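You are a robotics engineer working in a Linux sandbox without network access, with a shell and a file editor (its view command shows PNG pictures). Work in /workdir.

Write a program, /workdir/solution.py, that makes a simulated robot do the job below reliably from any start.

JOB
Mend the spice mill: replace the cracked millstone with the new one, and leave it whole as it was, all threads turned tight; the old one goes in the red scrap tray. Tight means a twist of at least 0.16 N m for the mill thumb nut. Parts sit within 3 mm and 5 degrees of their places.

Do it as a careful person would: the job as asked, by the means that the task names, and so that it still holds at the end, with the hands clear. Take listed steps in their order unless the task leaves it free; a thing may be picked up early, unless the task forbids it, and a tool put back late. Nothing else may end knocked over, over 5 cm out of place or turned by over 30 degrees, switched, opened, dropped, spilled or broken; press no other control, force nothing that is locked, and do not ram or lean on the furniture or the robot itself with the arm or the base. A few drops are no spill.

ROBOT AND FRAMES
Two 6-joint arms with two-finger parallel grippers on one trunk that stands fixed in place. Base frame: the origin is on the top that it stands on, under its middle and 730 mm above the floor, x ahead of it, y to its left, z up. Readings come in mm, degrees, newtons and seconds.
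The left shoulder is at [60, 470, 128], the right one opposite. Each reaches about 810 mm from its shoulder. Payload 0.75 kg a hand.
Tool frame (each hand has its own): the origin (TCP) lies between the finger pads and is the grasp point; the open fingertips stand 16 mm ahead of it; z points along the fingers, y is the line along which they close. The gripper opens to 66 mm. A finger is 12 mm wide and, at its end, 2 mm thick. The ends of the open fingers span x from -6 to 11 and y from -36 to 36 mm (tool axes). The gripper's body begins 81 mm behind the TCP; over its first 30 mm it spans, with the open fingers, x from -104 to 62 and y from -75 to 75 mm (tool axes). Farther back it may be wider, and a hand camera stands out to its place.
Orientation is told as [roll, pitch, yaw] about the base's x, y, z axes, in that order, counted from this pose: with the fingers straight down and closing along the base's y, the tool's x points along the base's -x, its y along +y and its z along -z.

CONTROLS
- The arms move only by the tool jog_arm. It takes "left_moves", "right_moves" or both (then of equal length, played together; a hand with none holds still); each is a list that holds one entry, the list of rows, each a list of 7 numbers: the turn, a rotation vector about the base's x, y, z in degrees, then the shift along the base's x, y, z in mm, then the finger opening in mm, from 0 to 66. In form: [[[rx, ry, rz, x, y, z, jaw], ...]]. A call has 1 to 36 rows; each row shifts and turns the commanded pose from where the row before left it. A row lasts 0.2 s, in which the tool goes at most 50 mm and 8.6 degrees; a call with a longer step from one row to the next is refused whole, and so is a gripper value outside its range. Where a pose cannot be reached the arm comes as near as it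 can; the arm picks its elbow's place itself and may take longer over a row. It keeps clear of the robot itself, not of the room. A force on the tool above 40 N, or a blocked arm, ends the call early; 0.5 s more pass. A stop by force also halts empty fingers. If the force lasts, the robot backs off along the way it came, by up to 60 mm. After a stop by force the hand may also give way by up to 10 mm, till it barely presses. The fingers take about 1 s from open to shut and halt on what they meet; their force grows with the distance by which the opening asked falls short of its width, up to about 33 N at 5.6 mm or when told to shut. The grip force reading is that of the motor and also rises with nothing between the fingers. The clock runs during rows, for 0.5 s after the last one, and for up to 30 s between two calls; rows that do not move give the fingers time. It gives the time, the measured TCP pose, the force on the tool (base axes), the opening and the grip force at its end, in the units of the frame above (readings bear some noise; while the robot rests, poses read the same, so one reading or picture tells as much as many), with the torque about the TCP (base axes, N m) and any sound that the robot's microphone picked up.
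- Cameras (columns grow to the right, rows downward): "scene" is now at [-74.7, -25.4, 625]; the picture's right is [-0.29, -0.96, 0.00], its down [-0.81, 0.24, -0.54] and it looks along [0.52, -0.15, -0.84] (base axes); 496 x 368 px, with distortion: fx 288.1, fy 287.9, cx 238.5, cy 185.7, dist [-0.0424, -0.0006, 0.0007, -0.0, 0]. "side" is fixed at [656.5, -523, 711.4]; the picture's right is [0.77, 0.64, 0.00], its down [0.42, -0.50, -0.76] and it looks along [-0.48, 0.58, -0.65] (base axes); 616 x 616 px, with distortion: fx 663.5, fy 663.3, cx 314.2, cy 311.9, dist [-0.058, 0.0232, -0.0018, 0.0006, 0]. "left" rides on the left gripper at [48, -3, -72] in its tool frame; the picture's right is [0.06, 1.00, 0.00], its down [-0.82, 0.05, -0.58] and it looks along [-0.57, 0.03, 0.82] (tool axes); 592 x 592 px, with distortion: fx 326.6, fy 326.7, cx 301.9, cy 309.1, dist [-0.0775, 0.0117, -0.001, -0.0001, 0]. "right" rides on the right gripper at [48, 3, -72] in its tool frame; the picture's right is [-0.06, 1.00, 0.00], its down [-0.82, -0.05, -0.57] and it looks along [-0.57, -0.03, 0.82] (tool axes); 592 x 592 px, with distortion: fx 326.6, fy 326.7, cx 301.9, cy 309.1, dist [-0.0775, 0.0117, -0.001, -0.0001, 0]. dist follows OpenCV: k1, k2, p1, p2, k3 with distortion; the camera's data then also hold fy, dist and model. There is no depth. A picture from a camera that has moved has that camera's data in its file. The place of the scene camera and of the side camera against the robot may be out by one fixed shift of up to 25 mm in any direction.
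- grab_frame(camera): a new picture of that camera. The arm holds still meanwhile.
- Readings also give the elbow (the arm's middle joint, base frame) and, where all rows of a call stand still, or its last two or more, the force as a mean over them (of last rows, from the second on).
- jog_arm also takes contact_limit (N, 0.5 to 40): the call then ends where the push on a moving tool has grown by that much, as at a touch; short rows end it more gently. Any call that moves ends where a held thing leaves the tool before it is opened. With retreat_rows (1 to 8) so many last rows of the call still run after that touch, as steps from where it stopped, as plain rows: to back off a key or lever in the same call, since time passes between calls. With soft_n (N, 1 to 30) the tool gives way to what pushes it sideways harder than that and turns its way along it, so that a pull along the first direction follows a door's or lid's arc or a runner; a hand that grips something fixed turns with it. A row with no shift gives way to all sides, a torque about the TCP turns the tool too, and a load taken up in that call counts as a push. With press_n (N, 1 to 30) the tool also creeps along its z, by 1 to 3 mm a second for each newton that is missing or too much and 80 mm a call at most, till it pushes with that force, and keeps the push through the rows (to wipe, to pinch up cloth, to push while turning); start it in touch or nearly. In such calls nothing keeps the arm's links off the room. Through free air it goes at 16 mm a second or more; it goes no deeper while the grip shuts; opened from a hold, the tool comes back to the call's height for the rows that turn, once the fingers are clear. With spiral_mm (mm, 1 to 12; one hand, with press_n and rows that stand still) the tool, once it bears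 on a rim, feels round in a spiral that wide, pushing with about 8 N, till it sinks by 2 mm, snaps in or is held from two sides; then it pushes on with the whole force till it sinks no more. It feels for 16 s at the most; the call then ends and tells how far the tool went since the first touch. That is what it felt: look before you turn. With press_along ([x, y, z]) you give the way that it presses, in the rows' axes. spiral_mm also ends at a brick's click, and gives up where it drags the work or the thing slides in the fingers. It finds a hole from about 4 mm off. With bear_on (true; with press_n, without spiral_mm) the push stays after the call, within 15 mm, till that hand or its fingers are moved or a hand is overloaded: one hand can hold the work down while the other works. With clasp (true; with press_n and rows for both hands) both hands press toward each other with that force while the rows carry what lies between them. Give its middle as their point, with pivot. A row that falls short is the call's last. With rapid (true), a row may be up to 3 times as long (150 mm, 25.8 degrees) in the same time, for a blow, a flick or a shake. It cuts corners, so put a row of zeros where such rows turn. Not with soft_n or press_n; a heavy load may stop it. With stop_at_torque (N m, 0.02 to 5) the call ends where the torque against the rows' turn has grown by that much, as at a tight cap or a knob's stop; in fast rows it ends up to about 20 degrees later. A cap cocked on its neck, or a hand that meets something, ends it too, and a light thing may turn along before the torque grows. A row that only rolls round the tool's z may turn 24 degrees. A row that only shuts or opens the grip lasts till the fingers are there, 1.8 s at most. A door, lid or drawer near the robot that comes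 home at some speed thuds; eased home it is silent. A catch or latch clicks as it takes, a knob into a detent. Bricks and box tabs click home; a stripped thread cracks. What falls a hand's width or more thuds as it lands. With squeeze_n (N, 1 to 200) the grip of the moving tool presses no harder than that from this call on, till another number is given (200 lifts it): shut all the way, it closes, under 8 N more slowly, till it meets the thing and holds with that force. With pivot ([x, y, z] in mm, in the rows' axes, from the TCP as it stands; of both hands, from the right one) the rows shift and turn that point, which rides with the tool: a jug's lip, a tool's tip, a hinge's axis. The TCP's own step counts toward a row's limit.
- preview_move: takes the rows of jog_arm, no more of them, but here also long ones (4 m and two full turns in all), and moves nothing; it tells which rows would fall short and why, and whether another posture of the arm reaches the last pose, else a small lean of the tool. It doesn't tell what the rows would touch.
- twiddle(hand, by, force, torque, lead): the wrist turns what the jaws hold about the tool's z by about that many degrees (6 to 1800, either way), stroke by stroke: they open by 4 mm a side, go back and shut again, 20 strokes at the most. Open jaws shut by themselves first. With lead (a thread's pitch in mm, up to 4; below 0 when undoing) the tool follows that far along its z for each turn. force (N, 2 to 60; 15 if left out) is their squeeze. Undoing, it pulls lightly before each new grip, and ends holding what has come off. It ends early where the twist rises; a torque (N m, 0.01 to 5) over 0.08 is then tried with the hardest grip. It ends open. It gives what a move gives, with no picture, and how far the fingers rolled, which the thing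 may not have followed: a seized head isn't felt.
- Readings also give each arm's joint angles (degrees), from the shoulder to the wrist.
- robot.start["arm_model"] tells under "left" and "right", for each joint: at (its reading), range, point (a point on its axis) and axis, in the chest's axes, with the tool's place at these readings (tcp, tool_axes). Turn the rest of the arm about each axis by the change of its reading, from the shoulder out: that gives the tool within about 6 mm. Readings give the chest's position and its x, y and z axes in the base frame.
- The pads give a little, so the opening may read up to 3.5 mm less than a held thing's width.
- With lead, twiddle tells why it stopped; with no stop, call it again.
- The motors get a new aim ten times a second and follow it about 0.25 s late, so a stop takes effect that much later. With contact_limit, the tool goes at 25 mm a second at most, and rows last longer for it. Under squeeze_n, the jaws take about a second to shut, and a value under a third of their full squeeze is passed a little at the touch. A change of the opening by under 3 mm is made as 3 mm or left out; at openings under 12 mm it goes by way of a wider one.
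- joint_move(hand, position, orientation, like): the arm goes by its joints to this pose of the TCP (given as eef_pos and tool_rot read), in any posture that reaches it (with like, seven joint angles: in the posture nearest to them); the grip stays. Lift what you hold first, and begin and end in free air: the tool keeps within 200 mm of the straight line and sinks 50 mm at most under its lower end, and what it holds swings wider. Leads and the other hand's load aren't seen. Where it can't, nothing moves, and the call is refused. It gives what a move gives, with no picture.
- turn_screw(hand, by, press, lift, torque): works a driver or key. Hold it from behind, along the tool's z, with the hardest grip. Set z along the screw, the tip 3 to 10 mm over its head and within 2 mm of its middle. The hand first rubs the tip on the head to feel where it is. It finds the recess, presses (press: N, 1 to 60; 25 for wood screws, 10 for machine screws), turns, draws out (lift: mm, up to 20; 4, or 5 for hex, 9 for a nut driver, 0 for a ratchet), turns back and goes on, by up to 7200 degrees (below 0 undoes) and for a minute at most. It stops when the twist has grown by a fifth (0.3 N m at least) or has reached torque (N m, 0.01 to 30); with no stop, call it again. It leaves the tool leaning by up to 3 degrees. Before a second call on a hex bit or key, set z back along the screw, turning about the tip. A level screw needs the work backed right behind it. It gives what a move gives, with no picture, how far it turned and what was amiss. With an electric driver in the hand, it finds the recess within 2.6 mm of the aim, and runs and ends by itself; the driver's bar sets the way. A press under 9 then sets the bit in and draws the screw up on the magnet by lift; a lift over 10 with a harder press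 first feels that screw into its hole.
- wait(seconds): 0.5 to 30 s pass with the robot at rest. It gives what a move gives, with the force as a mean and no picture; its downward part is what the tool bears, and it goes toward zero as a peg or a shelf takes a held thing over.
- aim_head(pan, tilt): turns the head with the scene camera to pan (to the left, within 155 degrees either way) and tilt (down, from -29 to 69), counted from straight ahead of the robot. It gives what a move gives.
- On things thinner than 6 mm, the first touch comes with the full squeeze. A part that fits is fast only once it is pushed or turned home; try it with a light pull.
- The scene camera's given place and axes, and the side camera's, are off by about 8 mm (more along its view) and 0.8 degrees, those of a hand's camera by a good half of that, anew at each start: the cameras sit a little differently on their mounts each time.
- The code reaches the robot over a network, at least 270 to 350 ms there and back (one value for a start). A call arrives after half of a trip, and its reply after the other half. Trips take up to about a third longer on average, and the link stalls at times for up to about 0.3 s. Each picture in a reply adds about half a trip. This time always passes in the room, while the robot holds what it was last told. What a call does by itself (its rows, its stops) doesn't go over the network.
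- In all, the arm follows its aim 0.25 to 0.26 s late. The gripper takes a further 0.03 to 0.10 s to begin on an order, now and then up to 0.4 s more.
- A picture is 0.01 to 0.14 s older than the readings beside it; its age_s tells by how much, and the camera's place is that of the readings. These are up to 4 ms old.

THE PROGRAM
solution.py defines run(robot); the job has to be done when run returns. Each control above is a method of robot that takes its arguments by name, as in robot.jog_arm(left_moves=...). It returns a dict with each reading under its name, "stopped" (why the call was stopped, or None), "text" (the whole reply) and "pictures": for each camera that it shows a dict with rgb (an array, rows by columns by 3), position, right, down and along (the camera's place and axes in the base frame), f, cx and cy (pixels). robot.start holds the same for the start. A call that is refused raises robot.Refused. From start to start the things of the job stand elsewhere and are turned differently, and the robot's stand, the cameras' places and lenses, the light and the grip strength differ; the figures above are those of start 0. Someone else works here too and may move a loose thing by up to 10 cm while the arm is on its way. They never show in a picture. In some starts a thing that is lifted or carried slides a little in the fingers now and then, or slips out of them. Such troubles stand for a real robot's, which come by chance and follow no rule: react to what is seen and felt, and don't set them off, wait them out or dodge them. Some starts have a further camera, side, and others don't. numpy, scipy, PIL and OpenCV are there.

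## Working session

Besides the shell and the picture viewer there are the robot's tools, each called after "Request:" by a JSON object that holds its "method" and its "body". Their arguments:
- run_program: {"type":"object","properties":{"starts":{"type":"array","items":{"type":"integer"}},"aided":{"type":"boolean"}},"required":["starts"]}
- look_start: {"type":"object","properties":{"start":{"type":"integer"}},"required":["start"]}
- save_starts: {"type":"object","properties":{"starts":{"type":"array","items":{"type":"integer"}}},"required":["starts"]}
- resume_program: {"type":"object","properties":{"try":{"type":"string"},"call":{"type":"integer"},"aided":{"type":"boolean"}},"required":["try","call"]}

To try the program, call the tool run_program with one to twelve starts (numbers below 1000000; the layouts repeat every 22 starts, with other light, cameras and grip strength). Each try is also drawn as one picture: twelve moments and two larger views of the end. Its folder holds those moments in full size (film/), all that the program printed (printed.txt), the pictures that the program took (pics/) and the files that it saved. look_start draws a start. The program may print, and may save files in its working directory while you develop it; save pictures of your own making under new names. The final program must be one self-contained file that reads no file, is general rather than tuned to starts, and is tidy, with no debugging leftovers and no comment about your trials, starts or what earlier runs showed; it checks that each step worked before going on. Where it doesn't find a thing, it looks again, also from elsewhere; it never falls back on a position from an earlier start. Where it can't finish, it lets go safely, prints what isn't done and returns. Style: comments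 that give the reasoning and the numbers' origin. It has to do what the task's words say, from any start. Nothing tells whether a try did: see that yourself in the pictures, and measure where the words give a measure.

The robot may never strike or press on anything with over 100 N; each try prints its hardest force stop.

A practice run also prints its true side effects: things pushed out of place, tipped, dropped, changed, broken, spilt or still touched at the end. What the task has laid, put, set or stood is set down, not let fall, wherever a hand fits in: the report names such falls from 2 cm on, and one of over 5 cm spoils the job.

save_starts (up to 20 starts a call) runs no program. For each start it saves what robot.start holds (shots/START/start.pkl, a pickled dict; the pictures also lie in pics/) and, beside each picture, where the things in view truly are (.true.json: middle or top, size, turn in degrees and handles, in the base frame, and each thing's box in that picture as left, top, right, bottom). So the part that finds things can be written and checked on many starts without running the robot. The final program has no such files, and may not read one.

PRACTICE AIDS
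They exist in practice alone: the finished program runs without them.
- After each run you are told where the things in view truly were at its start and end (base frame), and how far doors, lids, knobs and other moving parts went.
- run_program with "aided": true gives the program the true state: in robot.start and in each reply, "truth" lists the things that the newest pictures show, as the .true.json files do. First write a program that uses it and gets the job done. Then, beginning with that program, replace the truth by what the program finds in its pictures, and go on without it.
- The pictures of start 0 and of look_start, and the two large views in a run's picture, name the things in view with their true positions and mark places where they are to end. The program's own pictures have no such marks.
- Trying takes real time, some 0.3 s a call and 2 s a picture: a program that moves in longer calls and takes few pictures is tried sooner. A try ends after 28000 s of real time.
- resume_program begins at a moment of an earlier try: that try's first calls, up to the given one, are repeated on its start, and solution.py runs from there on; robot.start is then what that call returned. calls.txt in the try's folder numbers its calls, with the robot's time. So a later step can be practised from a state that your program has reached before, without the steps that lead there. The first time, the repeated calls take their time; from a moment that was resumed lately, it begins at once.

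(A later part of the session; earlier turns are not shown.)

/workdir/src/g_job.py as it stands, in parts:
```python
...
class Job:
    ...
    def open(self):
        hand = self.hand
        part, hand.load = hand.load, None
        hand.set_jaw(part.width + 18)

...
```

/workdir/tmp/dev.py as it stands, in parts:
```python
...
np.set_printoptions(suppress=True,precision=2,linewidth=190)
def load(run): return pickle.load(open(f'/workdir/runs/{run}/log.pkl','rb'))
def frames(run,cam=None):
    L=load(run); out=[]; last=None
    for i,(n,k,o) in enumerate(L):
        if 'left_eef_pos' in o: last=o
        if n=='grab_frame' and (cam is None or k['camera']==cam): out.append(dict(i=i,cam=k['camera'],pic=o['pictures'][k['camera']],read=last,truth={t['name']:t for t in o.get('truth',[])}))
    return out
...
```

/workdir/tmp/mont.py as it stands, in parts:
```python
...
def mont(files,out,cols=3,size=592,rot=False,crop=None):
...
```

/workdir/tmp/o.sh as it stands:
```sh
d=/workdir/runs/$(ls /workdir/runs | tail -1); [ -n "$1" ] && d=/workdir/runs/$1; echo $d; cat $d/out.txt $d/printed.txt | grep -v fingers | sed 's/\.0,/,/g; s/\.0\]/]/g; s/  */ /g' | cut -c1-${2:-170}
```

```bash
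cd /workdir; sh tmp/o.sh 017_start10 170 | grep -v rise | head -190
```

```text
/workdir/runs/017_start10
[6 8s] scene [176. -11.2 -12.8] 0.77 [ 90.6 -207.4 -3.4] 0.81 [207. 209.1 -10.1] 0.82
[6 8s] USE right
[8 20s] mill [-5.2 -7. 0. 0.1 -1.8 -0.3] 0.78 681 T[171,-23,82,-91,0]
[10 27s] mill [-1. 0.1 0.1 0. 0.1 0. ] 0.78 664 T[171,-23,82,-91,0]
[12 36s] mill [ 0.8 0. -0.2 0.1 -0.2 0. ] 0.77 659 T[171,-23,82,-91,0]
[14 41s] mill [ 0. 0.1 0.2 -0. -0. 0. ] 0.75 655 T[171,-23,82,-91,0]
[14 41s] state [ -0.1 -0.2 0.2 1.8 0.7 -0.6 1.1 1. 1.8 0. -0.4 0.3 160.8 -20.2 0.1]
[16 43s] mill [ 0.2 -0.2 0. -0. 0.1 0. ] 0.78 669 T[171,-23,82,-91,0]
[16 43s] part mill crank [160.6 -20.4 141.8] [ -0.3 -0.1 1.5 2.3 1.9 -89.8] 0.83 108 T[170,-56,157,-91,3]
[16 43s] UNDO
[22 60s] approach [-0.4 0.3 0.4 0.1 -0. 0.1]
[23 60s] mill [-0.4 0.5 -0.2 -0. 0.1 -0. ] 0.77 692 T[171,-23,82,-91,0]
[23 60s] part mill thumb nut [160.6 -20.4 152.7] [-0.2 0. -0.1 1.1 1. -0.7] 0.88 72 T[171,-23,161,-91,0]
[29 69s] close mill thumb nut [ 0.4 -0.2 -0.8 0. -0.1 0. ] 28.3 32.9
[30 71s] break 0.29 28.3 [-1 -2 2] T[171,-23,161,-83,0]
[31 73s] break 0.13 28.4 [-1 0 4] T[171,-23,161,-72,0]
[32 74s] break 0.05 28.4 [0 3 5] T[171,-23,161,-61,0]
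[33 76s] break -0.01 28.3 [0 0 4] T[171,-23,161,-52,0]
[37 88s] mill [ 0.1 0.6 0.6 -0.2 -0.1 0. ] 0.66 742 T[171,-23,82,-91,0]
[37 88s] part mill thumb nut [160.7 -21. 153.2] [ 0.1 -0.4 0.6 -0.6 0.6 0.3] 0.94 72 T[171,-23,162,-161,0]
[37 88s] regrip [-0. -0.3 -4.5 -0.2 0.2 0.9] [ -0. -0.4 153.2]
[38 91s] centre [ 0.2 -1.1 -2.5 -0.5 0. -0. ]
[39 92s] centre [ 0.1 -1.3 -2.1 -0.6 0.1 -0. ]
[40 93s] centre [ 0. 1. -0.2 -0.1 0.1 -0. ]
[42 101s] stroke 0 -0.0 [-1 -5 -1] T[171,-23,163,127,0]
[45 107s] mill [ 0.1 0.1 -0.1 -0.1 0. 0. ] 0.67 784 T[171,-23,82,-91,0]
[45 107s] part mill thumb nut [160.7 -20.9 154.2] [ 0. 0.1 1. 0.7 -0.3 -0.2] 0.93 72 T[171,-23,163,127,0]
[45 107s] regrip [0.4 3.5 0.3 0.4 0.2 0.3] [ -0. -0.3 154.2]
[46 110s] centre [-1.3 1.2 -2.5 -0.3 0.2 0.3]
[47 111s] centre [-0.7 -0.2 -1.6 -0.3 0.1 0.1]
[48 112s] centre [-0.6 -0.3 -1.5 -0.3 0.1 0.1]
[50 119s] stroke 1 0.08 [0 5 0] T[171,-23,164,56,0]
[53 126s] mill [ 0. 0. 0. -0.1 -0. 0. ] 0.66 761 T[171,-23,82,-91,0]
[53 126s] part mill thumb nut [160.8 -20.9 155.2] [ 0.1 -0. 1. 0.3 -0.6 -0.2] 0.96 72 T[171,-23,164,56,0]
[53 126s] regrip [ 0.8 -1.1 -0.8 0.2 -0.2 0.6] [ 0.1 -0.3 155.2]
[54 128s] centre [-0.1 -0.7 3.2 0.2 0.1 0.2]
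[55 129s] centre [ 0.3 1.1 3.8 0.8 -0. -0.1]
[56 130s] centre [-0.1 -1. 1.9 -0. 0.2 -0.1]
[58 138s] stroke 2 0.03 [-1 -2 4] T[171,-23,165,-14,0]
[61 145s] mill [-0.1 0.3 0.1 -0.1 0. 0. ] 0.65 764 T[171,-23,82,-91,0]
[61 145s] part mill thumb nut [160.7 -21.1 156.1] [-0.2 -0.2 0.9 -0.7 0.5 0.2] 0.93 72 T[171,-23,165,-14,0]
[61 145s] regrip [-0. 0.4 0.7 0.1 0.1 0.6] [ -0.1 -0.5 156.1]
[63 154s] stroke 3 0.05 [-1 0 3] T[171,-23,166,-85,0]
[66 160s] mill [-0. 0.2 0.1 -0.1 -0. 0.1] 0.65 759 T[171,-23,82,-91,0]
[66 160s] part mill thumb nut [160.7 -21. 157.1] [ 0. 0.1 1. 0.1 0.2 -0.1] 0.96 72 T[171,-23,166,-85,0]
[66 160s] regrip [ 0.1 -0.1 -0.9 0.1 0.1 0.6] [ -0.1 -0.4 157.1]
[68 170s] stroke 4 -0.0 [1 3 5] T[171,-23,167,-155,0]
[71 176s] mill [ 0. 0. 0. 0. -0. -0.] 0.65 789 T[171,-23,82,-91,0]
[71 176s] part mill thumb nut [160.8 -20.8 158.3] [ 0.1 0.2 1.2 0.3 -0.5 -1. ] 0.96 73 T[171,-23,167,-155,0]
[71 176s] regrip [ 0.6 0.3 -1.9 0.1 0.1 0.5] [ 0. -0.2 158.3]
[72 179s] centre [ 0.6 0. -1.7 0. 0.1 0.4]
[73 180s] centre [-1.2 0.4 -1.7 -0.1 -0. -0. ]
[74 181s] centre [-0.9 -0.1 -1.7 -0.2 -0.1 -0.1]
[76 189s] stroke 5 0.04 [-1 -2 0] T[171,-23,168,137,0]
[79 196s] mill [ 0.2 -0.2 0.4 -0.1 0.1 0.3] 0.69 757 T[171,-23,82,-91,0]
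[79 196s] part mill thumb nut [160.9 -21.2 159.5] [ 0.1 -0.3 1.2 -0.3 -0.7 0.2] 0.97 72 T[171,-23,168,137,0]
[79 196s] regrip [-0. -0.6 -1.3 -0.3 0. 0.7] [ 0.1 -0.5 159.5]
[80 198s] centre [-0.4 -0.9 -1.4 -0.5 0.1 0.2]
[81 199s] centre [ 0.4 0.8 -1. -0. -0.1 0. ]
[82 200s] centre [ 0.4 0.9 -1. 0.1 -0.1 0. ]
[84 208s] stroke 6 0.02 [0 1 0] T[171,-23,168,107,0]
[90 214s] load mill thumb nut [-0.3 0. -0.1 -0.1 0. -0. ] 0.94 72 [-0.9 -0. 17.4] [-0.8 0.1] T[170,-25,181,107,1]
[91 214s] spot [ 240. -285. 0.] 75.92 183.78 367.8
[91 214s] SET DOWN mill thumb nut [ 240. -285. 0.]
[99 234s] approach [-0.1 0.3 0.5 0. -0. 0.1]
[100 234s] load mill thumb nut [ 0.3 0.4 -0.6 0.5 -0.3 0.1] 0.82 71 [-1.4 0. 18. ] [-0.3 0. ] T[246,-288,24,-89,1]
[101 236s] lower 10.42 [-0.3 -0.1 0.3 0.2 -0. 0. ] [0 1 1] -0.69
[102 237s] lower 8.0 [-0.4 0. 0.4 0.2 -0. 0. ] [1 1 0] -0.98
[103 238s] lower 6.5 [-1.1 -1.3 -1.3 -0.1 0.4 0. ] [0 0 1] 0.59
[104 239s] lower 5.0 [-1.1 -1.1 -1.2 -0.2 0.5 0. ] [-1 -1 1] 1.15
[105 240s] lower 3.5 [ 0.9 0.6 -0.4 0.2 -0.1 -0. ] [1 1 0] 0.97
[106 241s] lower 2.0 [ 0.9 1.1 0.5 0.4 -0.1 -0. ] [-1 0 1] 0.27
[107 242s] lower 0.5 [ 0.3 0. 1. 0.2 0.1 -0. ] [-1 0 1] -0.49
[108 243s] lower -1.0 [ 0.4 -0. -0.1 0.2 0.1 -0. ] [0 1 1] 0.09
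[109 244s] lower -2.5 [ 0.4 0.1 1.1 0.2 0.1 -0. ] [-2 -2 11] -1.1
[110 245s] lower -4.0 [ 0.9 0.3 1.4 0.2 -0.2 -0.1] [-1 -2 15] -1.98
[111 246s] lower -5.5 [ 0.9 0.3 2.8 0.2 -0.2 -0.1] [-5 -4 27] -4.12
[112 247s] again -5.5 [ 0.9 0.4 2.8 0.3 -0.1 -0. ] [-6 -6 32] -5.55
[112 247s] touched -2.67
[114 251s] opened [-0.5 0.3 0.3 -0. 0. -0.2] T[247,-288,8,-90,0]
[116 253s] part mill thumb nut [ 240.4 -285.8 -1.3] [-0.4 -1.2 1.2 -1.5 -0.5 -0. ] 0.93 73 T[247,-288,8,-90,0]
[116 253s] TAKE OFF mill crank 0
[123 271s] approach [ 0.1 0.5 -0.3 0.1 -0.1 0.1]
[124 271s] mill [-0.1 -0.1 0.1 0.1 0.1 0.2] 0.75 757 T[171,-23,82,-91,0]
[124 271s] part mill crank [160.6 -21.1 140.2] [ 0. -0.4 -1.6 2.9 -0.3 0.9] 0.91 172 T[170,-56,156,-89,6]
[130 280s] close mill crank [-0. 0.7 0.1 0.3 -0. 0. ] 25.6 32.5
[137 287s] load mill crank [ 0.1 0.4 -0.3 -1.4 1. -0.4] 0.92 173 [ 1.6 0. 17.9] [-3.8 -0.3] T[170,-55,186,-90,4]
[138 287s] spot [ 320. -350. 0.] 77.97 130.83 429.37
[138 287s] SET DOWN mill crank [ 320. -350. 0.]
[145 302s] approach [-1.4 0.2 -0.9 -0. 0.1 -0.2]
[146 302s] load mill crank [ 0.3 0.1 -0.3 -0. -0.2 -0.2] 0.86 173 [ 1.3 -0. 18.3] [-3.7 -0.2] T[328,-359,34,12,1]
[147 304s] lower 10.7 [ 0.4 -0.4 0.4 -0.1 -0.1 -0.2] [2 0 0] -0.21
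[148 305s] lower 8.0 [ 0.2 -0.5 0.2 0.2 -0.3 0.4] [0 0 1] -0.23
[149 306s] lower 6.5 [-0.9 -1. -1.1 -0. 0.2 -0.2] [1 0 0] 1.01
[150 307s] lower 5.0 [-1.5 -1. -0.6 -0.1 0.4 -0.2] [ 0 -2 1] 1.06
[151 308s] lower 3.5 [ 0.5 -0.1 0.1 0.1 -0. 0.4] [-1 0 1] 0.66
[152 310s] lower 2.0 [ 1.3 1. 0.3 0.3 -0.1 0.2] [1 1 1] 0.4
[153 311s] lower 0.5 [ 0.6 0.8 0.1 0.3 -0. -0. ] [0 1 0] 0.42
[154 312s] lower -1.0 [ 1. 1.1 0.4 0.3 -0.1 -0.1] [0 0 3] 0.04
[155 313s] lower -2.5 [ 1.1 1.1 1.4 0.3 -0.2 -0.1] [-1 1 8] -1.19
[156 314s] lower -4.0 [ 1.1 1.1 2.6 0.3 -0.2 0.2] [-4 -1 18] -3.13
[157 315s] again -4.0 [ 1.1 1.1 2.5 0.3 -0.3 0.3] [-4 -1 19] -4.36
[157 315s] touched -1.36
[159 318s] opened [-0.1 -0.4 0. -0.1 0.2 0. ] T[330,-359,19,11,0]
[161 320s] part mill crank [ 293.3 -362.3 -1.3] [ 0. -0.5 0.1 -1. -0.8 -1.6] 0.92 174 T[330,-359,19,11,0]
[161 320s] TAKE OFF mill hopper 0
[168 335s] approach [ 0.3 -0.7 0.2 0. -0.1 0. ]
[169 335s] mill [-0.1 -0.2 -0.7 -0.1 -0.1 -0.1] 0.78 631 T[171,-23,82,-91,0]
[169 335s] part mill hopper [160.8 -21.2 91.9] [ 0. -0.3 -0.1 0.4 -0.1 -0.4] 0.89 187 T[171,-23,110,-91,0]
[175 344s] close mill hopper [-0.7 0. -1.1 -0.1 0.3 -0. ] 56.6 12.3
[187 358s] load mill hopper [-0.6 0.7 -0. 0.3 -0.2 -0.3] 0.79 219 [ 1.2 -0.1 35.9] [0.9 0.4] T[169,-22,191,-91,0]
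[188 358s] spot [ 260. -170. 0.] 76.97 131.81 189.72
[188 358s] SET DOWN mill hopper [ 260. -170. 0.]
[195 372s] approach [ 0.2 -0. -0.5 0. -0.1 0.2]
[196 372s] load mill hopper [ 0. -0. -0. -0. 0. 0.3] 0.87 219 [ 1.2 -0.1 35.9] [0.9 0.4] T[268,-173,33,-112,1]
[197 373s] lower 10.98 [-0.2 0.2 -0.5 0. 0.1 -0. ] [0 0 2] 1.97
[198 374s] lower 8.0 [ 0. 0.2 0. 0.1 0.1 -0. ] [0 0 1] 1.72
[199 376s] lower 6.5 [ 0.3 0.5 0.2 0.1 0.1 -0. ] [0 0 1] 1.5
[200 377s] lower 5.0 [ 0.1 -0.1 0.2 0. 0.1 -0. ] [0 0 1] 1.38
[201 378s] lower 3.5 [ 0. -0.3 0.7 0. 0.1 -0.1] [0 1 1] 0.76
[202 379s] lower 2.0 [-0. -0.2 -0.2 0. 0.1 -0.1] [1 1 1] 1.38
[203 380s] lower 0.5 [-0. -0.4 0.4 0. 0.1 -0.1] [-1 1 1] 0.9
[204 381s] lower -1.0 [ 0.3 0. 1.1 0.1 0.1 -0.2] [-2 -1 7] 0.01
[205 382s] lower -2.5 [ 0.3 0.1 2.2 0.2 -0. -0.3] [-1 -3 16] -1.74
[206 383s] again -2.5 [ 0.3 0.1 2.2 0.2 -0.1 -0.3] [-2 -3 16] -2.88
[206 383s] touched -0.25
[208 386s] opened [-0.1 -0. 0.1 -0. 0. 0. ] T[268,-173,18,-112,0]
[210 389s] part mill hopper [ 260.2 -170.3 0. ] [-0.1 -0.4 0.3 0.3 -0.3 -0.4] 0.96 219 T[268,-173,18,-112,0]
[210 389s] TAKE OFF mill hood 5
[217 402s] approach [ 0.2 -0.2 0.1 -0.2 0.1 0.1]
[218 402s] mill [-0.1 0.4 0.1 -0.1 -0.1 -0. ] 0.84 607 T[171,-23,82,-91,0]
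[218 402s] part mill hood [160.7 -20.7 34. ] [-0. -0. 0.2 0. 0.1 0.9] 0.94 267 T[171,-23,68,-91,0]
[224 412s] close mill hood [ 0.3 0.6 -1.9 0.2 0.2 0. ] 45.3 32.2
[242 435s] load mill hood [ 0.2 0.8 0.4 0.5 -0.2 4.3] 0.85 299 [ 7.3 -0.2 70.5] [-4.6 0.2] T[170,-23,205,-91,0]
[243 435s] spot [ 375. -460. 0.] 80.0 130.83 523.59
[243 435s] SET DOWN mill hood [ 375. -460. 0.]
[244 438s] STOPPED stopped in row 1 (right hand): the held thing left the tool; the commanded pose is now the measured one
[244 438s] k (most recent call last):
 File "solution.py", line 1421, in run
 try: main(LOG)
 ~~~~^^^^^
 File "solution.py", line 1424, in main
 def main(r): Job(r).run()
 ~~~~~~~~~~^^
 File "solution.py", line 1374, in run
 self.set_down(self.free_spot())
 ~~~~~~~~~~~~~^^^^^^^^^^^^^^^^^^
 File "solution.py", line 1205, in set_down
 self.approach(raised(self.held_as(place), floor + 16) @ inverse(hand.grip), hand.grip[:3, 3])
 ~~~~~~~~~~~~~^^^^^^^^^^^^^^^^^^^^^^^^^^^^^^^^^^^^^^^^^^^^^^^^^^^^^^^^^^^^^^^^^^^^^^^^^^^^^^^^
 File "solution.py", line 988, in approach
 self.travel(self.hand.aside(raised(goal, 48), 14))
 ~~~~~~~~~~~^^^^^^^^^^^^^^^^^^^^^^^^^^^^^^^^^^^^^^^
 File "solution.py", line 984, in travel
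 hand.go(raised(hand.at, level - self.underside(hand.at)), pace=20)
 ~~~~~~~^^^^^^^^^^^^^^^^^^^^^^^^^^^^^^^^^^^^^^^^^^^^^^^^^^^^^^^^^^^
 File "solution.py", line 699, in go
 self.play(aims, **options)
 ~~~~~~~~~^^^^^^^^^^^^^^^^^
 File "solution.py", line 680, in play
 raise Halted(self.reply['stopped'])
<run_path>.Halted: stopped in row 1 (right hand): the held thing left the tool; the commanded pose is now the measured one

k (most recent call last):
 File "solution.py", line 1421, in run
 try: main(LOG)
 ~~~~^^^^^
 File "solution.py", line 1424, in main
 def main(r): Job(r).run()
 ~~~~~~~~~~^^
 File "solution.py", line 1374, in run
 self.set_down(self.free_spot())
 ~~~~~~~~~~~~~^^^^^^^^^^^^^^^^^^
 File "solution.py", line 1205, in set_down
 self.approach(raised(self.held_as(place), floor + 16) @ inverse(hand.grip), hand.grip[:3, 3])
 ~~~~~~~~~~~~~^^^^^^^^^^^^^^^^^^^^^^^^^^^^^^^^^^^^^^^^^^^^^^^^^^^^^^^^^^^^^^^^^^^^^^^^^^^^^^^^
 File "solution.py", line 988, in approach
 self.travel(self.hand.aside(raised(goal, 48), 14))
 ~~~~~~~~~~~^^^^^^^^^^^^^^^^^^^^^^^^^^^^^^^^^^^^^^^
 File "solution.py", line 984, in travel
 hand.go(raised(hand.at, level - self.underside(hand.at)), pace=20)
 ~~~~~~~^^^^^^^^^^^^^^^^^^^^^^^^^^^^^^^^^^^^^^^^^^^^^^^^^^^^^^^^^^^
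 File "solution.py", line 699, in go
 self.play(aims, **options)
 ~~~~~~~~~^^^^^^^^^^^^^^^^^
 File "solution.py", line 680, in play
 raise Halted(self.reply['stopped'])
<run_path>.Halted: stopped in row 1 (right hand): the held thing left the tool; the commanded pose is now the measured one
```

```bash
cd /workdir; sh tmp/o.sh 017_start9 150 | grep -v rise | head -80 | awk 'NR<26 || NR>52'; sh tmp/o.sh 017_start10 150 | grep rise | sed -n '25,45p'
```

```text
/workdir/runs/017_start9
[6 7s] scene [157.8 -39.2 -11. ] 0.84 [ 53.7 -212.4 1.3] 0.91 [216.9 319.2 -19. ] 0.81
[6 7s] USE right
[8 20s] mill [-3.8 3.5 -2.1 1.3 -3.4 4.6] 0.74 681 T[153,-42,82,-83,0]
[10 26s] mill [-5.2 5.9 -0.1 0. 0.4 0. ] 0.77 671 T[153,-42,82,-83,0]
[12 34s] mill [ 0.7 0.1 0. 0.1 -0.2 -0. ] 0.79 675 T[153,-42,82,-83,0]
[14 39s] mill [-0. 0. -0.1 -0. -0. 0. ] 0.76 662 T[153,-42,82,-83,0]
[14 39s] state [ 0. -0. 0.1 2.9 2.4 1.9 -5.7 0.5 -1.9 -0.3 -0.5 0.3 138.1 -37.6 9.5]
[16 42s] mill [ 0.3 -0.2 0.1 0. -0. -0.1] 0.76 676 T[153,-42,82,-83,0]
[16 42s] part mill crank [137.5 -37.7 141.4] [ -0.6 -0.1 1.1 2. 2.4 -89.4] 0.78 106 T[157,-75,157,-83,3]
[16 42s] UNDO
[22 58s] approach [ 0.2 -0.3 0.5 0.1 -0.1 -0.1]
[23 58s] mill [-0.5 -0. -0.4 0. 0.1 0.1] 0.82 690 T[153,-42,82,-83,0]
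[23 58s] part mill thumb nut [138. -37.7 152.6] [-0.2 -0.1 -0.2 1.4 1.2 -0. ] 0.86 72 T[153,-42,161,-83,0]
[29 68s] close mill thumb nut [ 0.5 0.1 -1.5 -0.1 0.4 0.1] 28.5 32.8
[30 70s] break 0.34 28.1 [-1 2 8] T[153,-42,161,-81,0]
[31 72s] break 0.24 28.1 [1 1 4] T[153,-42,161,-71,0]
[32 73s] break 0.14 28.1 [0 2 6] T[153,-42,161,-60,0]
[33 75s] break 0.07 28.1 [0 3 7] T[153,-42,161,-50,0]
[37 86s] mill [ 0.2 0.3 0.7 -0.1 0.1 0.3] 0.6 744 T[153,-42,82,-83,0]
[37 86s] part mill thumb nut [137.9 -38.1 153.3] [-0.1 -0.4 0.6 -0.9 0.8 0.2] 0.92 72 T[153,-42,162,-159,0]
[37 86s] regrip [-0.5 -0.2 -5. -0. 0.4 -2.3] [ -0.4 -0.4 153.3]
[38 89s] centre [-0.5 -1.2 -3.8 -0.4 0.3 -1.6]
[39 90s] centre [-0.6 -0.7 0.1 -0.4 0.1 -0.9]
[40 91s] centre [ 0.2 1.9 0.3 0.3 -0.1 -0.2]
[75 179s] mill [ 0.1 -0. 0.1 -0.1 0. 0.1] 0.61 755 T[153,-42,82,-83,0]
[75 179s] part mill thumb nut [138.2 -37.8 158.1] [ 0.1 0. 0.9 0.3 -0.2 -0.1] 0.93 72 T[153,-42,167,-163,0]
[75 179s] regrip [-1. -0.2 -2.5 -0.5 0. -2.1] [ -0.2 -0.3 158.1]
[76 181s] centre [ 1.1 -0.8 -2.3 -0.5 0.1 -2.1]
[77 182s] centre [ 0.4 0.6 -2.3 -0.2 -0.1 -0.9]
[78 184s] centre [ 0.2 0.4 -2.3 -0.3 0. -0.6]
[80 191s] stroke 5 0.01 [ 0 -1 3] T[153,-42,167,123,0]
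[83 198s] mill [0. 0.1 0. 0. 0.1 0.1] 0.6 763 T[153,-42,82,-83,0]
[83 198s] part mill thumb nut [138.1 -37.6 159.2] [-0.1 0.2 1.1 0.3 -0.9 -0.2] 0.9 72 T[153,-42,167,123,0]
[83 198s] regrip [-0.7 0.7 -2.8 -0.2 -0. -2.5] [ -0.3 -0.1 159.2]
[84 200s] centre [ 0.4 0.1 -3. -0.3 0. -2. ]
[85 201s] centre [ 0.3 0.1 -3.1 -0.3 0.2 -1. ]
[86 202s] centre [ 0.8 0.1 -3.1 -0.4 -0. -0.3]
[88 210s] stroke 6 0.02 [0 0 1] T[153,-41,168,93,0]
[94 216s] load mill thumb nut [-0. -0.4 0. -0.1 0.2 0. ] 0.89 72 [ 0.3 -0.1 15.4] [-2. 0.3] T[153,-41,183,93,0]
[95 216s] spot [ 235. -335. 0.] 75.91 140.83 441.87
[95 216s] SET DOWN mill thumb nut [ 235. -335. 0.]
[103 237s] approach [ 0.1 0.3 -0.4 -0. -0.1 -0.2]
[104 237s] load mill thumb nut [ 0.5 0.1 -1.2 0. -1.7 0.7] 0.69 72 [-0.2 -0.4 16.6] [-0.6 1.3] T[246,-340,23,-111,2]
[105 239s] lower 9.83 [-1. -1. -1.1 0.1 -0.4 -0.1] [-1 -1 0] 1.13
[106 240s] lower 8.0 [-0.1 -0.6 0.1 0.2 -0.5 -0.1] [-1 0 1] 0.36
[107 241s] lower 6.5 [ 0.5 -0.2 0.1 0.3 -0.6 -0.1] [0 1 2] 0.2
[108 242s] lower 5.0 [-0. -0.5 0. 0.1 -0.2 -0. ] [1 0 1] 0.25
[109 243s] lower 3.5 [-0.5 0.2 -0.8 0.3 0. 0.2] [-1 0 0] 1.1
[110 244s] lower 2.0 [-0.3 0.2 -0. 0.2 0.1 0.1] [-1 0 0] 0.7
[111 245s] lower 0.5 [0.1 0.5 0.5 0.3 0. 0.1] [0 1 0] 0.21
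[112 246s] lower -1.0 [0. 0.3 0.4 0.1 0.2 0. ] [-3 -2 8] 0.05
[113 247s] lower -2.5 [0. 0.3 1.9 0.1 0.2 0. ] [-5 -2 14] -1.65
[227 415s] rise 10.0 [-0.2 -1.9 -3.2 -0.8 0.1 0.1] [-1 0 -4]
[228 416s] rise 15.0 [-0.5 -1.3 -3.4 -0.6 0.2 0.1] [ 0 1 -4]
[229 418s] rise 22.0 [-0.4 -0.4 -2.1 -0. 0. -0.2] [ 0 1 -3]
[230 419s] rise 32.0 [-0.6 -0.2 -1.2 -0.1 0.1 -0.1] [ 0 0 -3]
[231 421s] rise 42.0 [-0.4 -0.4 -0.1 -0.1 0.1 -0.2] [ 1 1 -5]
[232 422s] rise 52.0 [ 0.9 0.3 0.2 0.3 -0.2 -0.1] [ 0 0 -4]
[233 424s] rise 62.0 [ 0.8 -0.6 0.3 -0. -0.1 -0.1] [ 0 1 -3]
[234 425s] rise 72.0 [ 0.3 -0.7 -0.2 -0. -0.1 -0. ] [ 0 1 -4]
[235 426s] rise 82.0 [ 0.2 -1.5 0.1 -0. -0.1 -0.1] [ 0 1 -4]
[236 428s] rise 92.0 [ 0.3 -1.5 0.2 0. -0.2 -0. ] [ 0 1 -3]
[237 429s] rise 102.0 [-1. 0.1 1.6 0.4 0.1 0.1] [ 0 -3 -3]
[238 431s] rise 112.0 [-1.2 0.6 5.1 0.5 0.1 0.2] [-1 -5 -4]
[239 432s] rise 122.0 [-1. 0.2 1.6 0.3 0.2 0.2] [-2 -4 -3]
[240 434s] rise 132.0 [0. 0.2 1.7 0.2 0.1 0.2] [-1 -5 -3]
[241 435s] rise 137.2 [-0.7 -0.3 -0.7 0.1 0. 0.3] [-1 -4 -4]
```

```bash
cd /workdir; python3 - <<'E'
import re
s=open('tmp/dev.py').read()
s=s.replace("def load(run): return pickle.load(open(f'/workdir/runs/{run}/log.pkl','rb'))",
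"""def load(run):
    L=pickle.load(open(f'/workdir/runs/{run}/log.pkl','rb'))
    for n,k,o in L:
        for p in o.get('pictures',{}).values():
            if p['rgb'].ndim<3: p['rgb']=cv2.imdecode(p['rgb'],cv2.IMREAD_UNCHANGED)
    return L""")
open('tmp/dev.py','w').write(s)
E
cat > tmp/j1.py <<'E'
exec(open('/workdir/tmp/dev.py').read())
for run in ('017_start1','017_start4'):
    L=load(run)
    if run.endswith('1'): print(L[0][2]['arm_model']['left']['range'])
    for i,(n,k,o) in enumerate(L):
        if 'left_joint angles' in o and (i<45): print(i,n,o['left_joint angles'],o['left_eef_pos'], (o['text'] if ('short' in o['text'] or 'reach' in o['text']) else '')[:0], len(k.get('left_moves',[[]])[0]))
E
python3 tmp/j1.py
```

```text
[[-175.0, 175.0], [-104.0, 70.0], [0.0, 0.0], [2.0, 178.0], [-175.0, 175.0], [-105.0, 126.0], [-175.0, 175.0]]
0 start [49.8, 8.1, 0.0, 59.2, 0.0, 113.5, 49.6] [302.5, 183.6, 332.9]  0
1 joint_move [49.7, 8.3, 0.0, 59.3, 0.1, 113.5, 49.6] [302.7, 183.1, 331.5]  0
2 jog_arm [49.7, 8.9, 0.0, 58.1, 0.1, 114.6, 49.6] [303.1, 183.0, 332.6]  1
3 jog_arm [0.3, -2.5, 0.0, 75.0, -0.1, 108.7, -0.1] [388.4, 468.7, 320.8]  14
4 joint_move [0.2, -2.5, 0.0, 75.0, -0.1, 108.6, -0.1] [388.7, 468.9, 321.0]  0
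5 jog_arm [0.2, -2.4, 0.0, 74.8, 0.0, 108.6, -0.1] [389.3, 469.1, 321.4]  0
6 aim_head [0.2, -2.4, 0.0, 74.8, 0.0, 108.6, -0.1] [389.4, 469.1, 321.5]  0
8 jog_arm [75.1, 7.2, 0.0, 76.4, 0.1, 97.3, 0.2] [160.5, 91.2, 252.2]  21
10 jog_arm [74.2, 9.1, 0.0, 75.9, 4.1, 96.3, -67.0] [155.4, 80.5, 241.3]  15
12 jog_arm [77.7, 9.1, 0.0, 76.0, 4.3, 96.0, 65.9] [130.8, 74.6, 240.8]  28
14 jog_arm [76.3, 8.2, 0.0, 81.4, 4.4, 92.6, 1.3] [138.7, 83.5, 219.7]  14
16 jog_arm [76.3, 8.1, 0.0, 75.4, 4.4, 98.4, 1.3] [138.6, 85.0, 251.7]  3
18 jog_arm [74.5, 8.0, 0.0, 77.3, 4.5, 96.3, -150.3] [150.4, 85.8, 242.1]  33
19 jog_arm [74.5, 8.0, 0.0, 77.3, 4.5, 96.2, -150.3] [150.4, 85.8, 242.1]  1
20 jog_arm [75.3, 8.9, 0.0, 80.9, 4.4, 91.1, -149.5] [146.9, 77.2, 217.2]  5
21 jog_arm [75.8, 9.4, 0.0, 83.0, 4.5, 88.1, -149.3] [144.5, 72.8, 202.8]  4
22 jog_arm [75.9, 9.6, 0.0, 83.4, 4.5, 87.3, -149.3] [144.0, 71.6, 199.0]  2
23 jog_arm [76.3, 9.7, 0.0, 83.9, 4.3, 86.6, -148.9] [142.1, 70.4, 195.6]  1
25 jog_arm [76.3, 9.7, 0.0, 85.0, 4.3, 85.6, -148.9] [142.0, 71.0, 189.6]  2
26 jog_arm [76.3, 9.8, 0.0, 85.6, 4.0, 84.7, -148.5] [142.8, 70.2, 185.6]  2
27 jog_arm [76.3, 9.9, 0.0, 86.6, 4.0, 83.9, -148.5] [142.9, 71.3, 180.4]  2
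28 jog_arm [76.3, 10.0, 0.0, 87.0, 4.0, 83.2, -148.6] [142.7, 70.8, 177.6]  1
29 jog_arm [76.3, 10.5, 0.0, 87.0, 3.7, 83.2, -148.6] [144.2, 70.6, 173.6]  1
30 jog_arm [76.5, 10.5, 0.0, 87.0, 3.6, 83.1, -148.5] [143.6, 70.2, 173.4]  1
31 jog_arm [76.4, 10.5, 0.0, 87.1, 3.7, 82.9, -156.5] [144.1, 69.7, 173.3]  5
32 jog_arm [76.3, 10.5, 0.0, 87.1, 3.8, 83.0, -166.9] [144.0, 69.9, 173.2]  5
33 jog_arm [76.3, 10.5, 0.0, 87.1, 3.7, 82.9, -172.0] [144.2, 69.5, 173.4]  5
34 jog_arm [76.7, 10.5, 0.0, 87.1, 3.1, 82.9, -172.3] [144.1, 69.5, 173.2]  5
35 jog_arm [77.0, 10.5, 0.0, 87.1, 2.5, 82.9, -172.4] [144.0, 69.6, 173.1]  19
36 jog_arm [77.8, 10.5, 0.0, 87.1, 2.4, 83.0, -175.5] [138.5, 68.8, 172.7]  1
37 jog_arm [77.6, 11.0, 0.0, 87.4, 2.7, 83.0, 175.2] [138.8, 69.8, 167.8]  36
38 jog_arm [77.6, 11.0, 0.0, 87.4, 2.7, 82.9, 175.3] [138.9, 69.7, 167.9]  7
40 jog_arm [76.8, 11.0, 0.0, 87.4, 3.3, 83.0, 175.3] [141.7, 70.6, 168.3]  2
41 jog_arm [76.2, 11.0, 0.0, 87.3, 4.1, 83.0, 175.3] [143.1, 70.8, 168.6]  2
42 jog_arm [75.6, 11.0, 0.0, 87.3, 5.0, 83.1, 175.3] [144.4, 70.7, 169.2]  2
43 jog_arm [75.5, 10.9, 0.0, 87.1, 5.3, 83.3, 175.2] [144.2, 70.5, 170.5]  1
0 start [61.7, 33.4, 0.0, 26.7, 0.0, 120.9, 61.4] [283.4, 54.6, 295.9]  0
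1 joint_move [61.7, 33.8, 0.0, 26.7, 0.0, 121.0, 61.4] [283.9, 54.0, 292.2]  0
2 jog_arm [-0.2, -2.4, 0.0, 75.0, 0.0, 108.5, -0.4] [389.3, 470.8, 320.3]  20
3 joint_move [-0.2, -2.4, 0.0, 75.0, 0.0, 108.5, -0.4] [389.4, 470.9, 320.4]  0
4 jog_arm [-0.2, -2.4, 0.0, 75.0, 0.0, 108.5, -0.4] [389.4, 470.9, 320.5]  0
5 jog_arm [-0.2, -2.4, 0.0, 74.9, 0.0, 108.5, -0.4] [389.6, 471.1, 320.7]  0
6 aim_head [-0.2, -2.4, 0.0, 74.9, 0.0, 108.5, -0.4] [389.7, 471.1, 320.7]  0
8 jog_arm [78.1, 19.7, 0.0, 58.1, 0.0, 103.4, -0.2] [152.0, 33.4, 253.7]  24
10 jog_arm [78.2, 18.8, 0.0, 63.9, -0.6, 94.8, -66.6] [156.1, 20.3, 231.1]  15
12 jog_arm [80.8, 17.4, 0.0, 65.4, -1.6, 93.9, 60.2] [138.1, 21.2, 234.3]  27
14 jog_arm [79.4, 21.3, 0.0, 60.9, -1.4, 98.4, -8.3] [149.7, 19.1, 226.2]  15
16 jog_arm [78.5, 21.6, 0.0, 59.3, 0.6, 100.7, 152.3] [149.0, 22.2, 232.8]  36
17 jog_arm [78.2, 21.2, 0.0, 59.9, 1.1, 100.4, 174.9] [149.0, 23.7, 233.1]  36
18 jog_arm [77.5, 21.0, 0.0, 60.3, 1.4, 100.2, 175.2] [153.6, 25.5, 232.9]  5
20 jog_arm [78.9, 19.5, 0.0, 63.0, -2.8, 96.5, 50.4] [157.5, 23.0, 230.5]  36
21 jog_arm [75.9, 27.3, 0.0, 50.1, 2.5, 107.7, -175.1] [165.5, 16.6, 234.1]  36
22 jog_arm [75.9, 27.3, 0.0, 50.0, 2.5, 107.7, -175.1] [165.5, 16.5, 234.1]  36
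23 jog_arm [75.9, 27.4, 0.0, 50.0, 2.5, 107.7, -175.1] [165.5, 16.4, 234.2]  1
24 jog_arm [77.2, 28.3, 0.0, 53.9, 2.2, 102.6, -174.8] [158.5, 5.2, 205.7]  5
25 jog_arm [77.2, 28.3, 0.0, 55.6, 2.5, 100.6, -166.8] [157.0, 2.4, 196.6]  2
26 jog_arm [78.0, 28.3, 0.0, 57.2, 1.2, 98.7, -159.7] [155.7, 0.8, 187.9]  1
27 jog_arm [78.5, 28.3, 0.0, 57.4, 0.3, 98.3, -156.6] [154.3, -0.5, 187.0]  1
29 jog_arm [78.6, 28.2, 0.0, 57.5, -0.6, 98.1, -155.9] [157.1, -0.2, 187.2]  2
30 jog_arm [78.6, 28.2, 0.0, 58.1, -1.2, 97.6, -155.9] [159.1, 0.1, 184.0]  1
31 jog_arm [78.6, 28.2, 0.0, 58.4, -1.3, 97.3, -155.9] [159.3, 0.1, 183.0]  2
32 jog_arm [78.7, 28.2, 0.0, 59.6, -1.3, 96.3, -155.8] [158.6, 0.5, 177.0]  2
33 jog_arm [78.7, 28.2, 0.0, 60.2, -1.3, 95.5, -155.7] [158.7, -0.1, 173.9]  1
34 jog_arm [79.0, 28.1, 0.0, 60.2, -1.3, 95.5, -155.1] [155.8, -0.6, 173.8]  1
35 jog_arm [79.1, 28.7, 0.0, 59.3, -1.6, 96.0, -163.3] [156.3, -2.6, 173.6]  5
36 jog_arm [79.6, 29.2, 0.0, 58.4, -2.5, 96.9, -172.0] [155.9, -2.9, 174.7]  5
37 jog_arm [79.6, 29.2, 0.0, 58.3, -2.5, 96.9, -172.4] [155.9, -2.9, 174.6]  5
38 jog_arm [80.2, 29.2, 0.0, 58.4, -2.8, 96.8, -174.2] [151.9, -4.0, 174.6]  5
39 jog_arm [80.4, 29.2, 0.0, 58.4, -3.0, 96.7, -174.2] [151.1, -4.5, 174.4]  19
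40 jog_arm [80.5, 29.2, 0.0, 59.1, -3.5, 97.5, -175.3] [150.9, 0.6, 171.7]  1
41 jog_arm [80.8, 29.2, 0.0, 57.9, -4.3, 98.8, 175.3] [150.7, 1.0, 177.8]  36
42 jog_arm [80.8, 29.2, 0.0, 57.9, -4.3, 98.8, 175.3] [150.7, 1.0, 177.8]  6
```

```bash
cd /workdir; cat > tmp/j2.py <<'E'
exec(open('/workdir/tmp/dev.py').read())
L=load('017_start10')
for s in ('left','right'):
    m=L[0][2]['arm_model'][s]; print(s,m['at'],np.round(m['axis'],2).tolist(),m['range'])
for i in range(222,len(L)):
    n,k,o=L[i]
    if 'right_width' in o: print(i,n,o['clock'],o['right_width'],o['right_grip_force'],o['right_eef_pos'],o['right_wrist_force'],[ (t['centre'],t.get('tilt')) for t in o.get('truth',[]) if t['name']=='mill hood'])
print(L[-1][2]['text'])
F=frames('017_start10','right')
mont([f['pic']['rgb'][::-1,::-1] for f in F[-2:]],'tmp/m.png') if False else cv2.imwrite('tmp/m.png',np.hstack([f['pic']['rgb'][::-1,::-1,::-1] for f in F[-2:]]))
E
python3 tmp/j2.py; cat tmp/mont.py
```

```text
left [0.14, -2.55, 0.0, 80.88, -0.14, 102.53, -0.08] [[0.0, 0.0, -1.0], [0.0, 1.0, 0.0], [0.0, 0.0, 0.0], [0.0, 1.0, 0.0], [-0.98, 0.0, -0.2], [0.0, 1.0, 0.0], [0.02, -0.0, 1.0]] [[-175.0, 175.0], [-104.0, 70.0], [0.0, 0.0], [2.0, 178.0], [-175.0, 175.0], [-105.0, 126.0], [-175.0, 175.0]]
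right [49.2, -1.66, 0.0, 78.69, -0.03, 103.77, 48.91] [[0.0, 0.0, 1.0], [-0.76, 0.65, 0.0], [0.0, 0.0, 0.0], [-0.76, 0.65, 0.0], [0.64, 0.74, 0.22], [-0.76, 0.65, -0.0], [-0.01, -0.01, -1.0]] [[-175.0, 175.0], [-104.0, 70.0], [0.0, 0.0], [2.0, 178.0], [-175.0, 175.0], [-105.0, 126.0], [-175.0, 175.0]]
222 jog_arm 408.6 66.0 0.1 [166.8, -16.4, 110.4] [-0.2, 0.2, 1.1] [([171.0, -23.0, 68.0], 0)]
223 jog_arm 409.6 66.0 0.1 [166.9, -16.0, 106.4] [0.0, -0.5, 0.2] [([171.0, -23.0, 68.0], 0)]
224 jog_arm 411.6 45.3 32.2 [167.0, -15.4, 105.4] [0.3, -0.7, 3.1] [([170.0, -23.0, 68.0], 0)]
225 jog_arm 412.7 45.3 32.2 [166.7, -16.6, 106.7] [-1.2, -2.6, -2.0] [([170.0, -24.0, 69.0], 0)]
226 jog_arm 413.8 45.3 32.9 [166.8, -16.5, 110.0] [0.5, -0.9, -2.8] [([170.0, -24.0, 73.0], 0)]
227 jog_arm 415.0 45.3 32.8 [167.0, -16.3, 112.2] [-0.8, -0.2, -3.6] [([170.0, -24.0, 75.0], 1)]
228 jog_arm 416.4 45.3 33.1 [166.8, -16.0, 117.0] [-0.4, 1.4, -4.3] [([170.0, -23.0, 79.0], 0)]
229 jog_arm 417.8 45.3 32.6 [166.8, -15.9, 125.4] [-0.4, 0.6, -3.2] [([170.0, -23.0, 88.0], 0)]
230 jog_arm 419.2 45.3 33.1 [166.7, -15.6, 136.3] [-0.2, 0.3, -3.2] [([170.0, -23.0, 99.0], 0)]
231 jog_arm 420.7 45.3 32.9 [166.9, -15.9, 147.4] [0.6, 0.6, -4.6] [([170.0, -23.0, 110.0], 0)]
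232 jog_arm 422.1 45.3 32.9 [167.9, -15.6, 157.8] [0.5, 0.0, -3.8] [([171.0, -22.0, 120.0], 1)]
233 jog_arm 423.6 45.3 32.7 [167.9, -16.2, 167.9] [0.4, 0.7, -3.0] [([171.0, -23.0, 130.0], 0)]
234 jog_arm 425.0 45.3 32.7 [167.5, -16.4, 177.4] [0.5, 1.2, -3.7] [([171.0, -23.0, 140.0], 0)]
235 jog_arm 426.4 45.3 32.8 [167.4, -17.2, 187.7] [0.5, 1.3, -4.1] [([171.0, -24.0, 150.0], 0)]
236 jog_arm 427.9 45.3 32.5 [167.4, -17.3, 197.8] [0.5, 0.8, -3.0] [([171.0, -24.0, 160.0], 0)]
237 jog_arm 429.4 45.3 33.8 [166.5, -16.3, 209.2] [-0.1, -3.3, -3.4] [([170.0, -22.0, 172.0], 1)]
238 jog_arm 431.0 45.3 33.1 [166.2, -16.0, 222.7] [-1.2, -4.7, -3.5] [([170.0, -22.0, 185.0], 1)]
239 jog_arm 432.2 45.3 32.8 [166.6, -16.1, 229.1] [-1.5, -4.3, -3.2] [([169.0, -22.0, 192.0], 1)]
240 jog_arm 433.9 45.3 32.2 [167.5, -16.1, 239.2] [-1.1, -4.8, -3.3] [([171.0, -22.0, 202.0], 1)]
241 jog_arm 435.1 45.3 33.1 [166.7, -16.5, 242.0] [-1.0, -4.3, -3.9] [([170.0, -23.0, 205.0], 0)]
244 jog_arm 437.9 0.0 22.2 [166.2, -17.4, 257.5] [-1.5, -4.5, -2.9] [([171.0, -21.0, 68.0], 0)]
clock: 437.9
left_eef_pos: [397.6, 469.6, 286.0]
left_tool_rot: [0.1, 1.8, -0.2]
left_wrist_force: [-0.2, 0.3, 0.0]
left_wrist_torque: [-0.01, -0.01, -0.01]
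left_width: 66.0
left_grip_force: 0.0
left_joint angles: [0.2, -2.0, 0.0, 81.3, -0.1, 102.5, -0.1]
left_elbow: [109.1, 470.0, 429.9]
right_eef_pos: [166.2, -17.4, 257.5]
right_tool_rot: [-1.5, -4.6, 77.3]
right_wrist_force: [-1.5, -4.5, -2.9]
right_wrist_torque: [0.11, -0.02, -0.03]
right_width: 0.0
right_grip_force: 22.2
right_joint angles: [77.4, 19.5, 0.0, 57.8, -1.5, 98.1, -0.1]
right_elbow: [94.0, -316.9, 390.8]
right joints allow a turn about the tool's z of: [170.0, -170.0]
chest position: [0.0, 0.0, 127.9]
chest axes: [[1.0, 0.0, 0.0], [0.0, 1.0, 0.0], [0.0, 0.0, 1.0]]
head pan, tilt: [-0.1, 68.0]
stopped in row 1 (right hand): the held thing left the tool; the commanded pose is now the measured one
import sys, numpy as np, cv2
from PIL import Image
def mont(files,out,cols=3,size=592,rot=False,crop=None):
    ims=[]
    for f in files:
        im=np.array(Image.open(f).convert('RGB')) if isinstance(f,str) else f
        if crop: im=im[crop[1]:crop[3],crop[0]:crop[2]]
        if rot: im=im[::-1,::-1]
        h,w=im.shape[:2]
        im=cv2.resize(np.ascontiguousarray(im),(size,int(size*h/w)),interpolation=cv2.INTER_CUBIC if size>w else cv2.INTER_AREA)
        if isinstance(f,str): cv2.putText(im,f.split('/')[-1][:-4],(4,16),0,0.5,(255,255,0),1)
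        ims.append(im)
    H=max(i.shape[0] for i in ims)
    ims=[np.vstack([i,np.zeros((H-i.shape[0],size,3),np.uint8)]) for i in ims]
    while len(ims)%cols: ims.append(ims[0]*0)
    Image.fromarray(np.vstack([np.hstack(ims[i:i+cols]) for i in range(0,len(ims),cols)])).save(out)
if __name__=='__main__':
    import argparse
    a=argparse.ArgumentParser(); a.add_argument('f',nargs='+'); a.add_argument('-o',default='tmp/m.png'); a.add_argument('-c',type=int,default=3); a.add_argument('-s',type=int,default=592); a.add_argument('-r',action='store_true'); a.add_argument('--crop',type=int,nargs=4)
    x=a.parse_args(); mont(x.f,x.o,x.c,x.s,x.r,x.crop)
```

View /workdir/tmp/m.png

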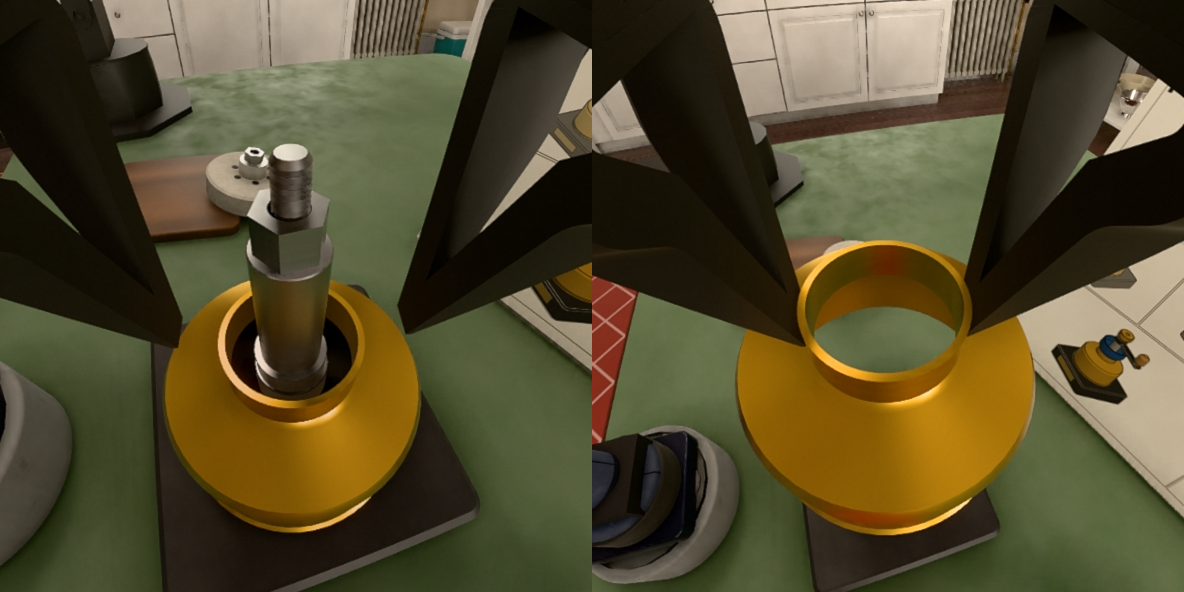

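```bash
cd /workdir; ls runs; grep -l "left the tool" runs/*/*.txt; grep -B6 -m1 "left the tool" runs/0{0,10,11,12,13,14,15}*/out.txt 2>/dev/null | cut -c1-200 | tail -40; ls runs/017_start10; tail -5 runs/017_start10/calls.txt | cut -c1-200
```

```text
002_start1
003_start10
004_start10
005_start1
005_start10
005_start4
005_start9
006_start1
006_start10
006_start4
007_start10
007_start4
008_start10
009_start10
010_start10
011_start10
011_start4
012_start10
013_start10
014_start10
015_start10
017_start1
017_start10
017_start4
017_start9
runs/009_start10/out.txt
runs/017_start10/out.txt
runs/017_start10/printed.txt
runs/009_start10/out.txt-[32 60s] brk 134.89 -1.47 0.14 [-0.02, 0.08, -0.14]
runs/009_start10/out.txt-[33 61s] brk 133.61 -1.19 0.15 [-0.11, 0.11, -0.15]
runs/009_start10/out.txt-[34 62s] brk 132.82 -1.4 0.17 [-0.05, 0.07, -0.17]
runs/009_start10/out.txt-[35 63s] brk 131.52 -1.1 0.15 [-0.06, 0.08, -0.15]
runs/009_start10/out.txt-[36 64s] brk 130.64 -1.22 0.09 [-0.03, 0.05, -0.09]
runs/009_start10/out.txt-[37 64s] ([171.0, -23.0, 161.0], -91.0, 0, [153.0, 168.0])
runs/009_start10/out.txt:[38 68s] end right [163.79 -13.34 183.52] rot [ 2.85 -3.5  82.41] F [2.8, 8.0, -4.1] T [0.03, 0.04, -0.01] w 0.0 25.8 stopped in row 11 (right hand): the held thing left the t
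calls.txt
film
film.png
log.pkl
out.txt
pics
printed.txt
solution.py
240 433.9 s jog_arm
241 435.1 s jog_arm
242 435.4 s grab_frame
243 436.1 s grab_frame
244 437.9 s jog_arm
```

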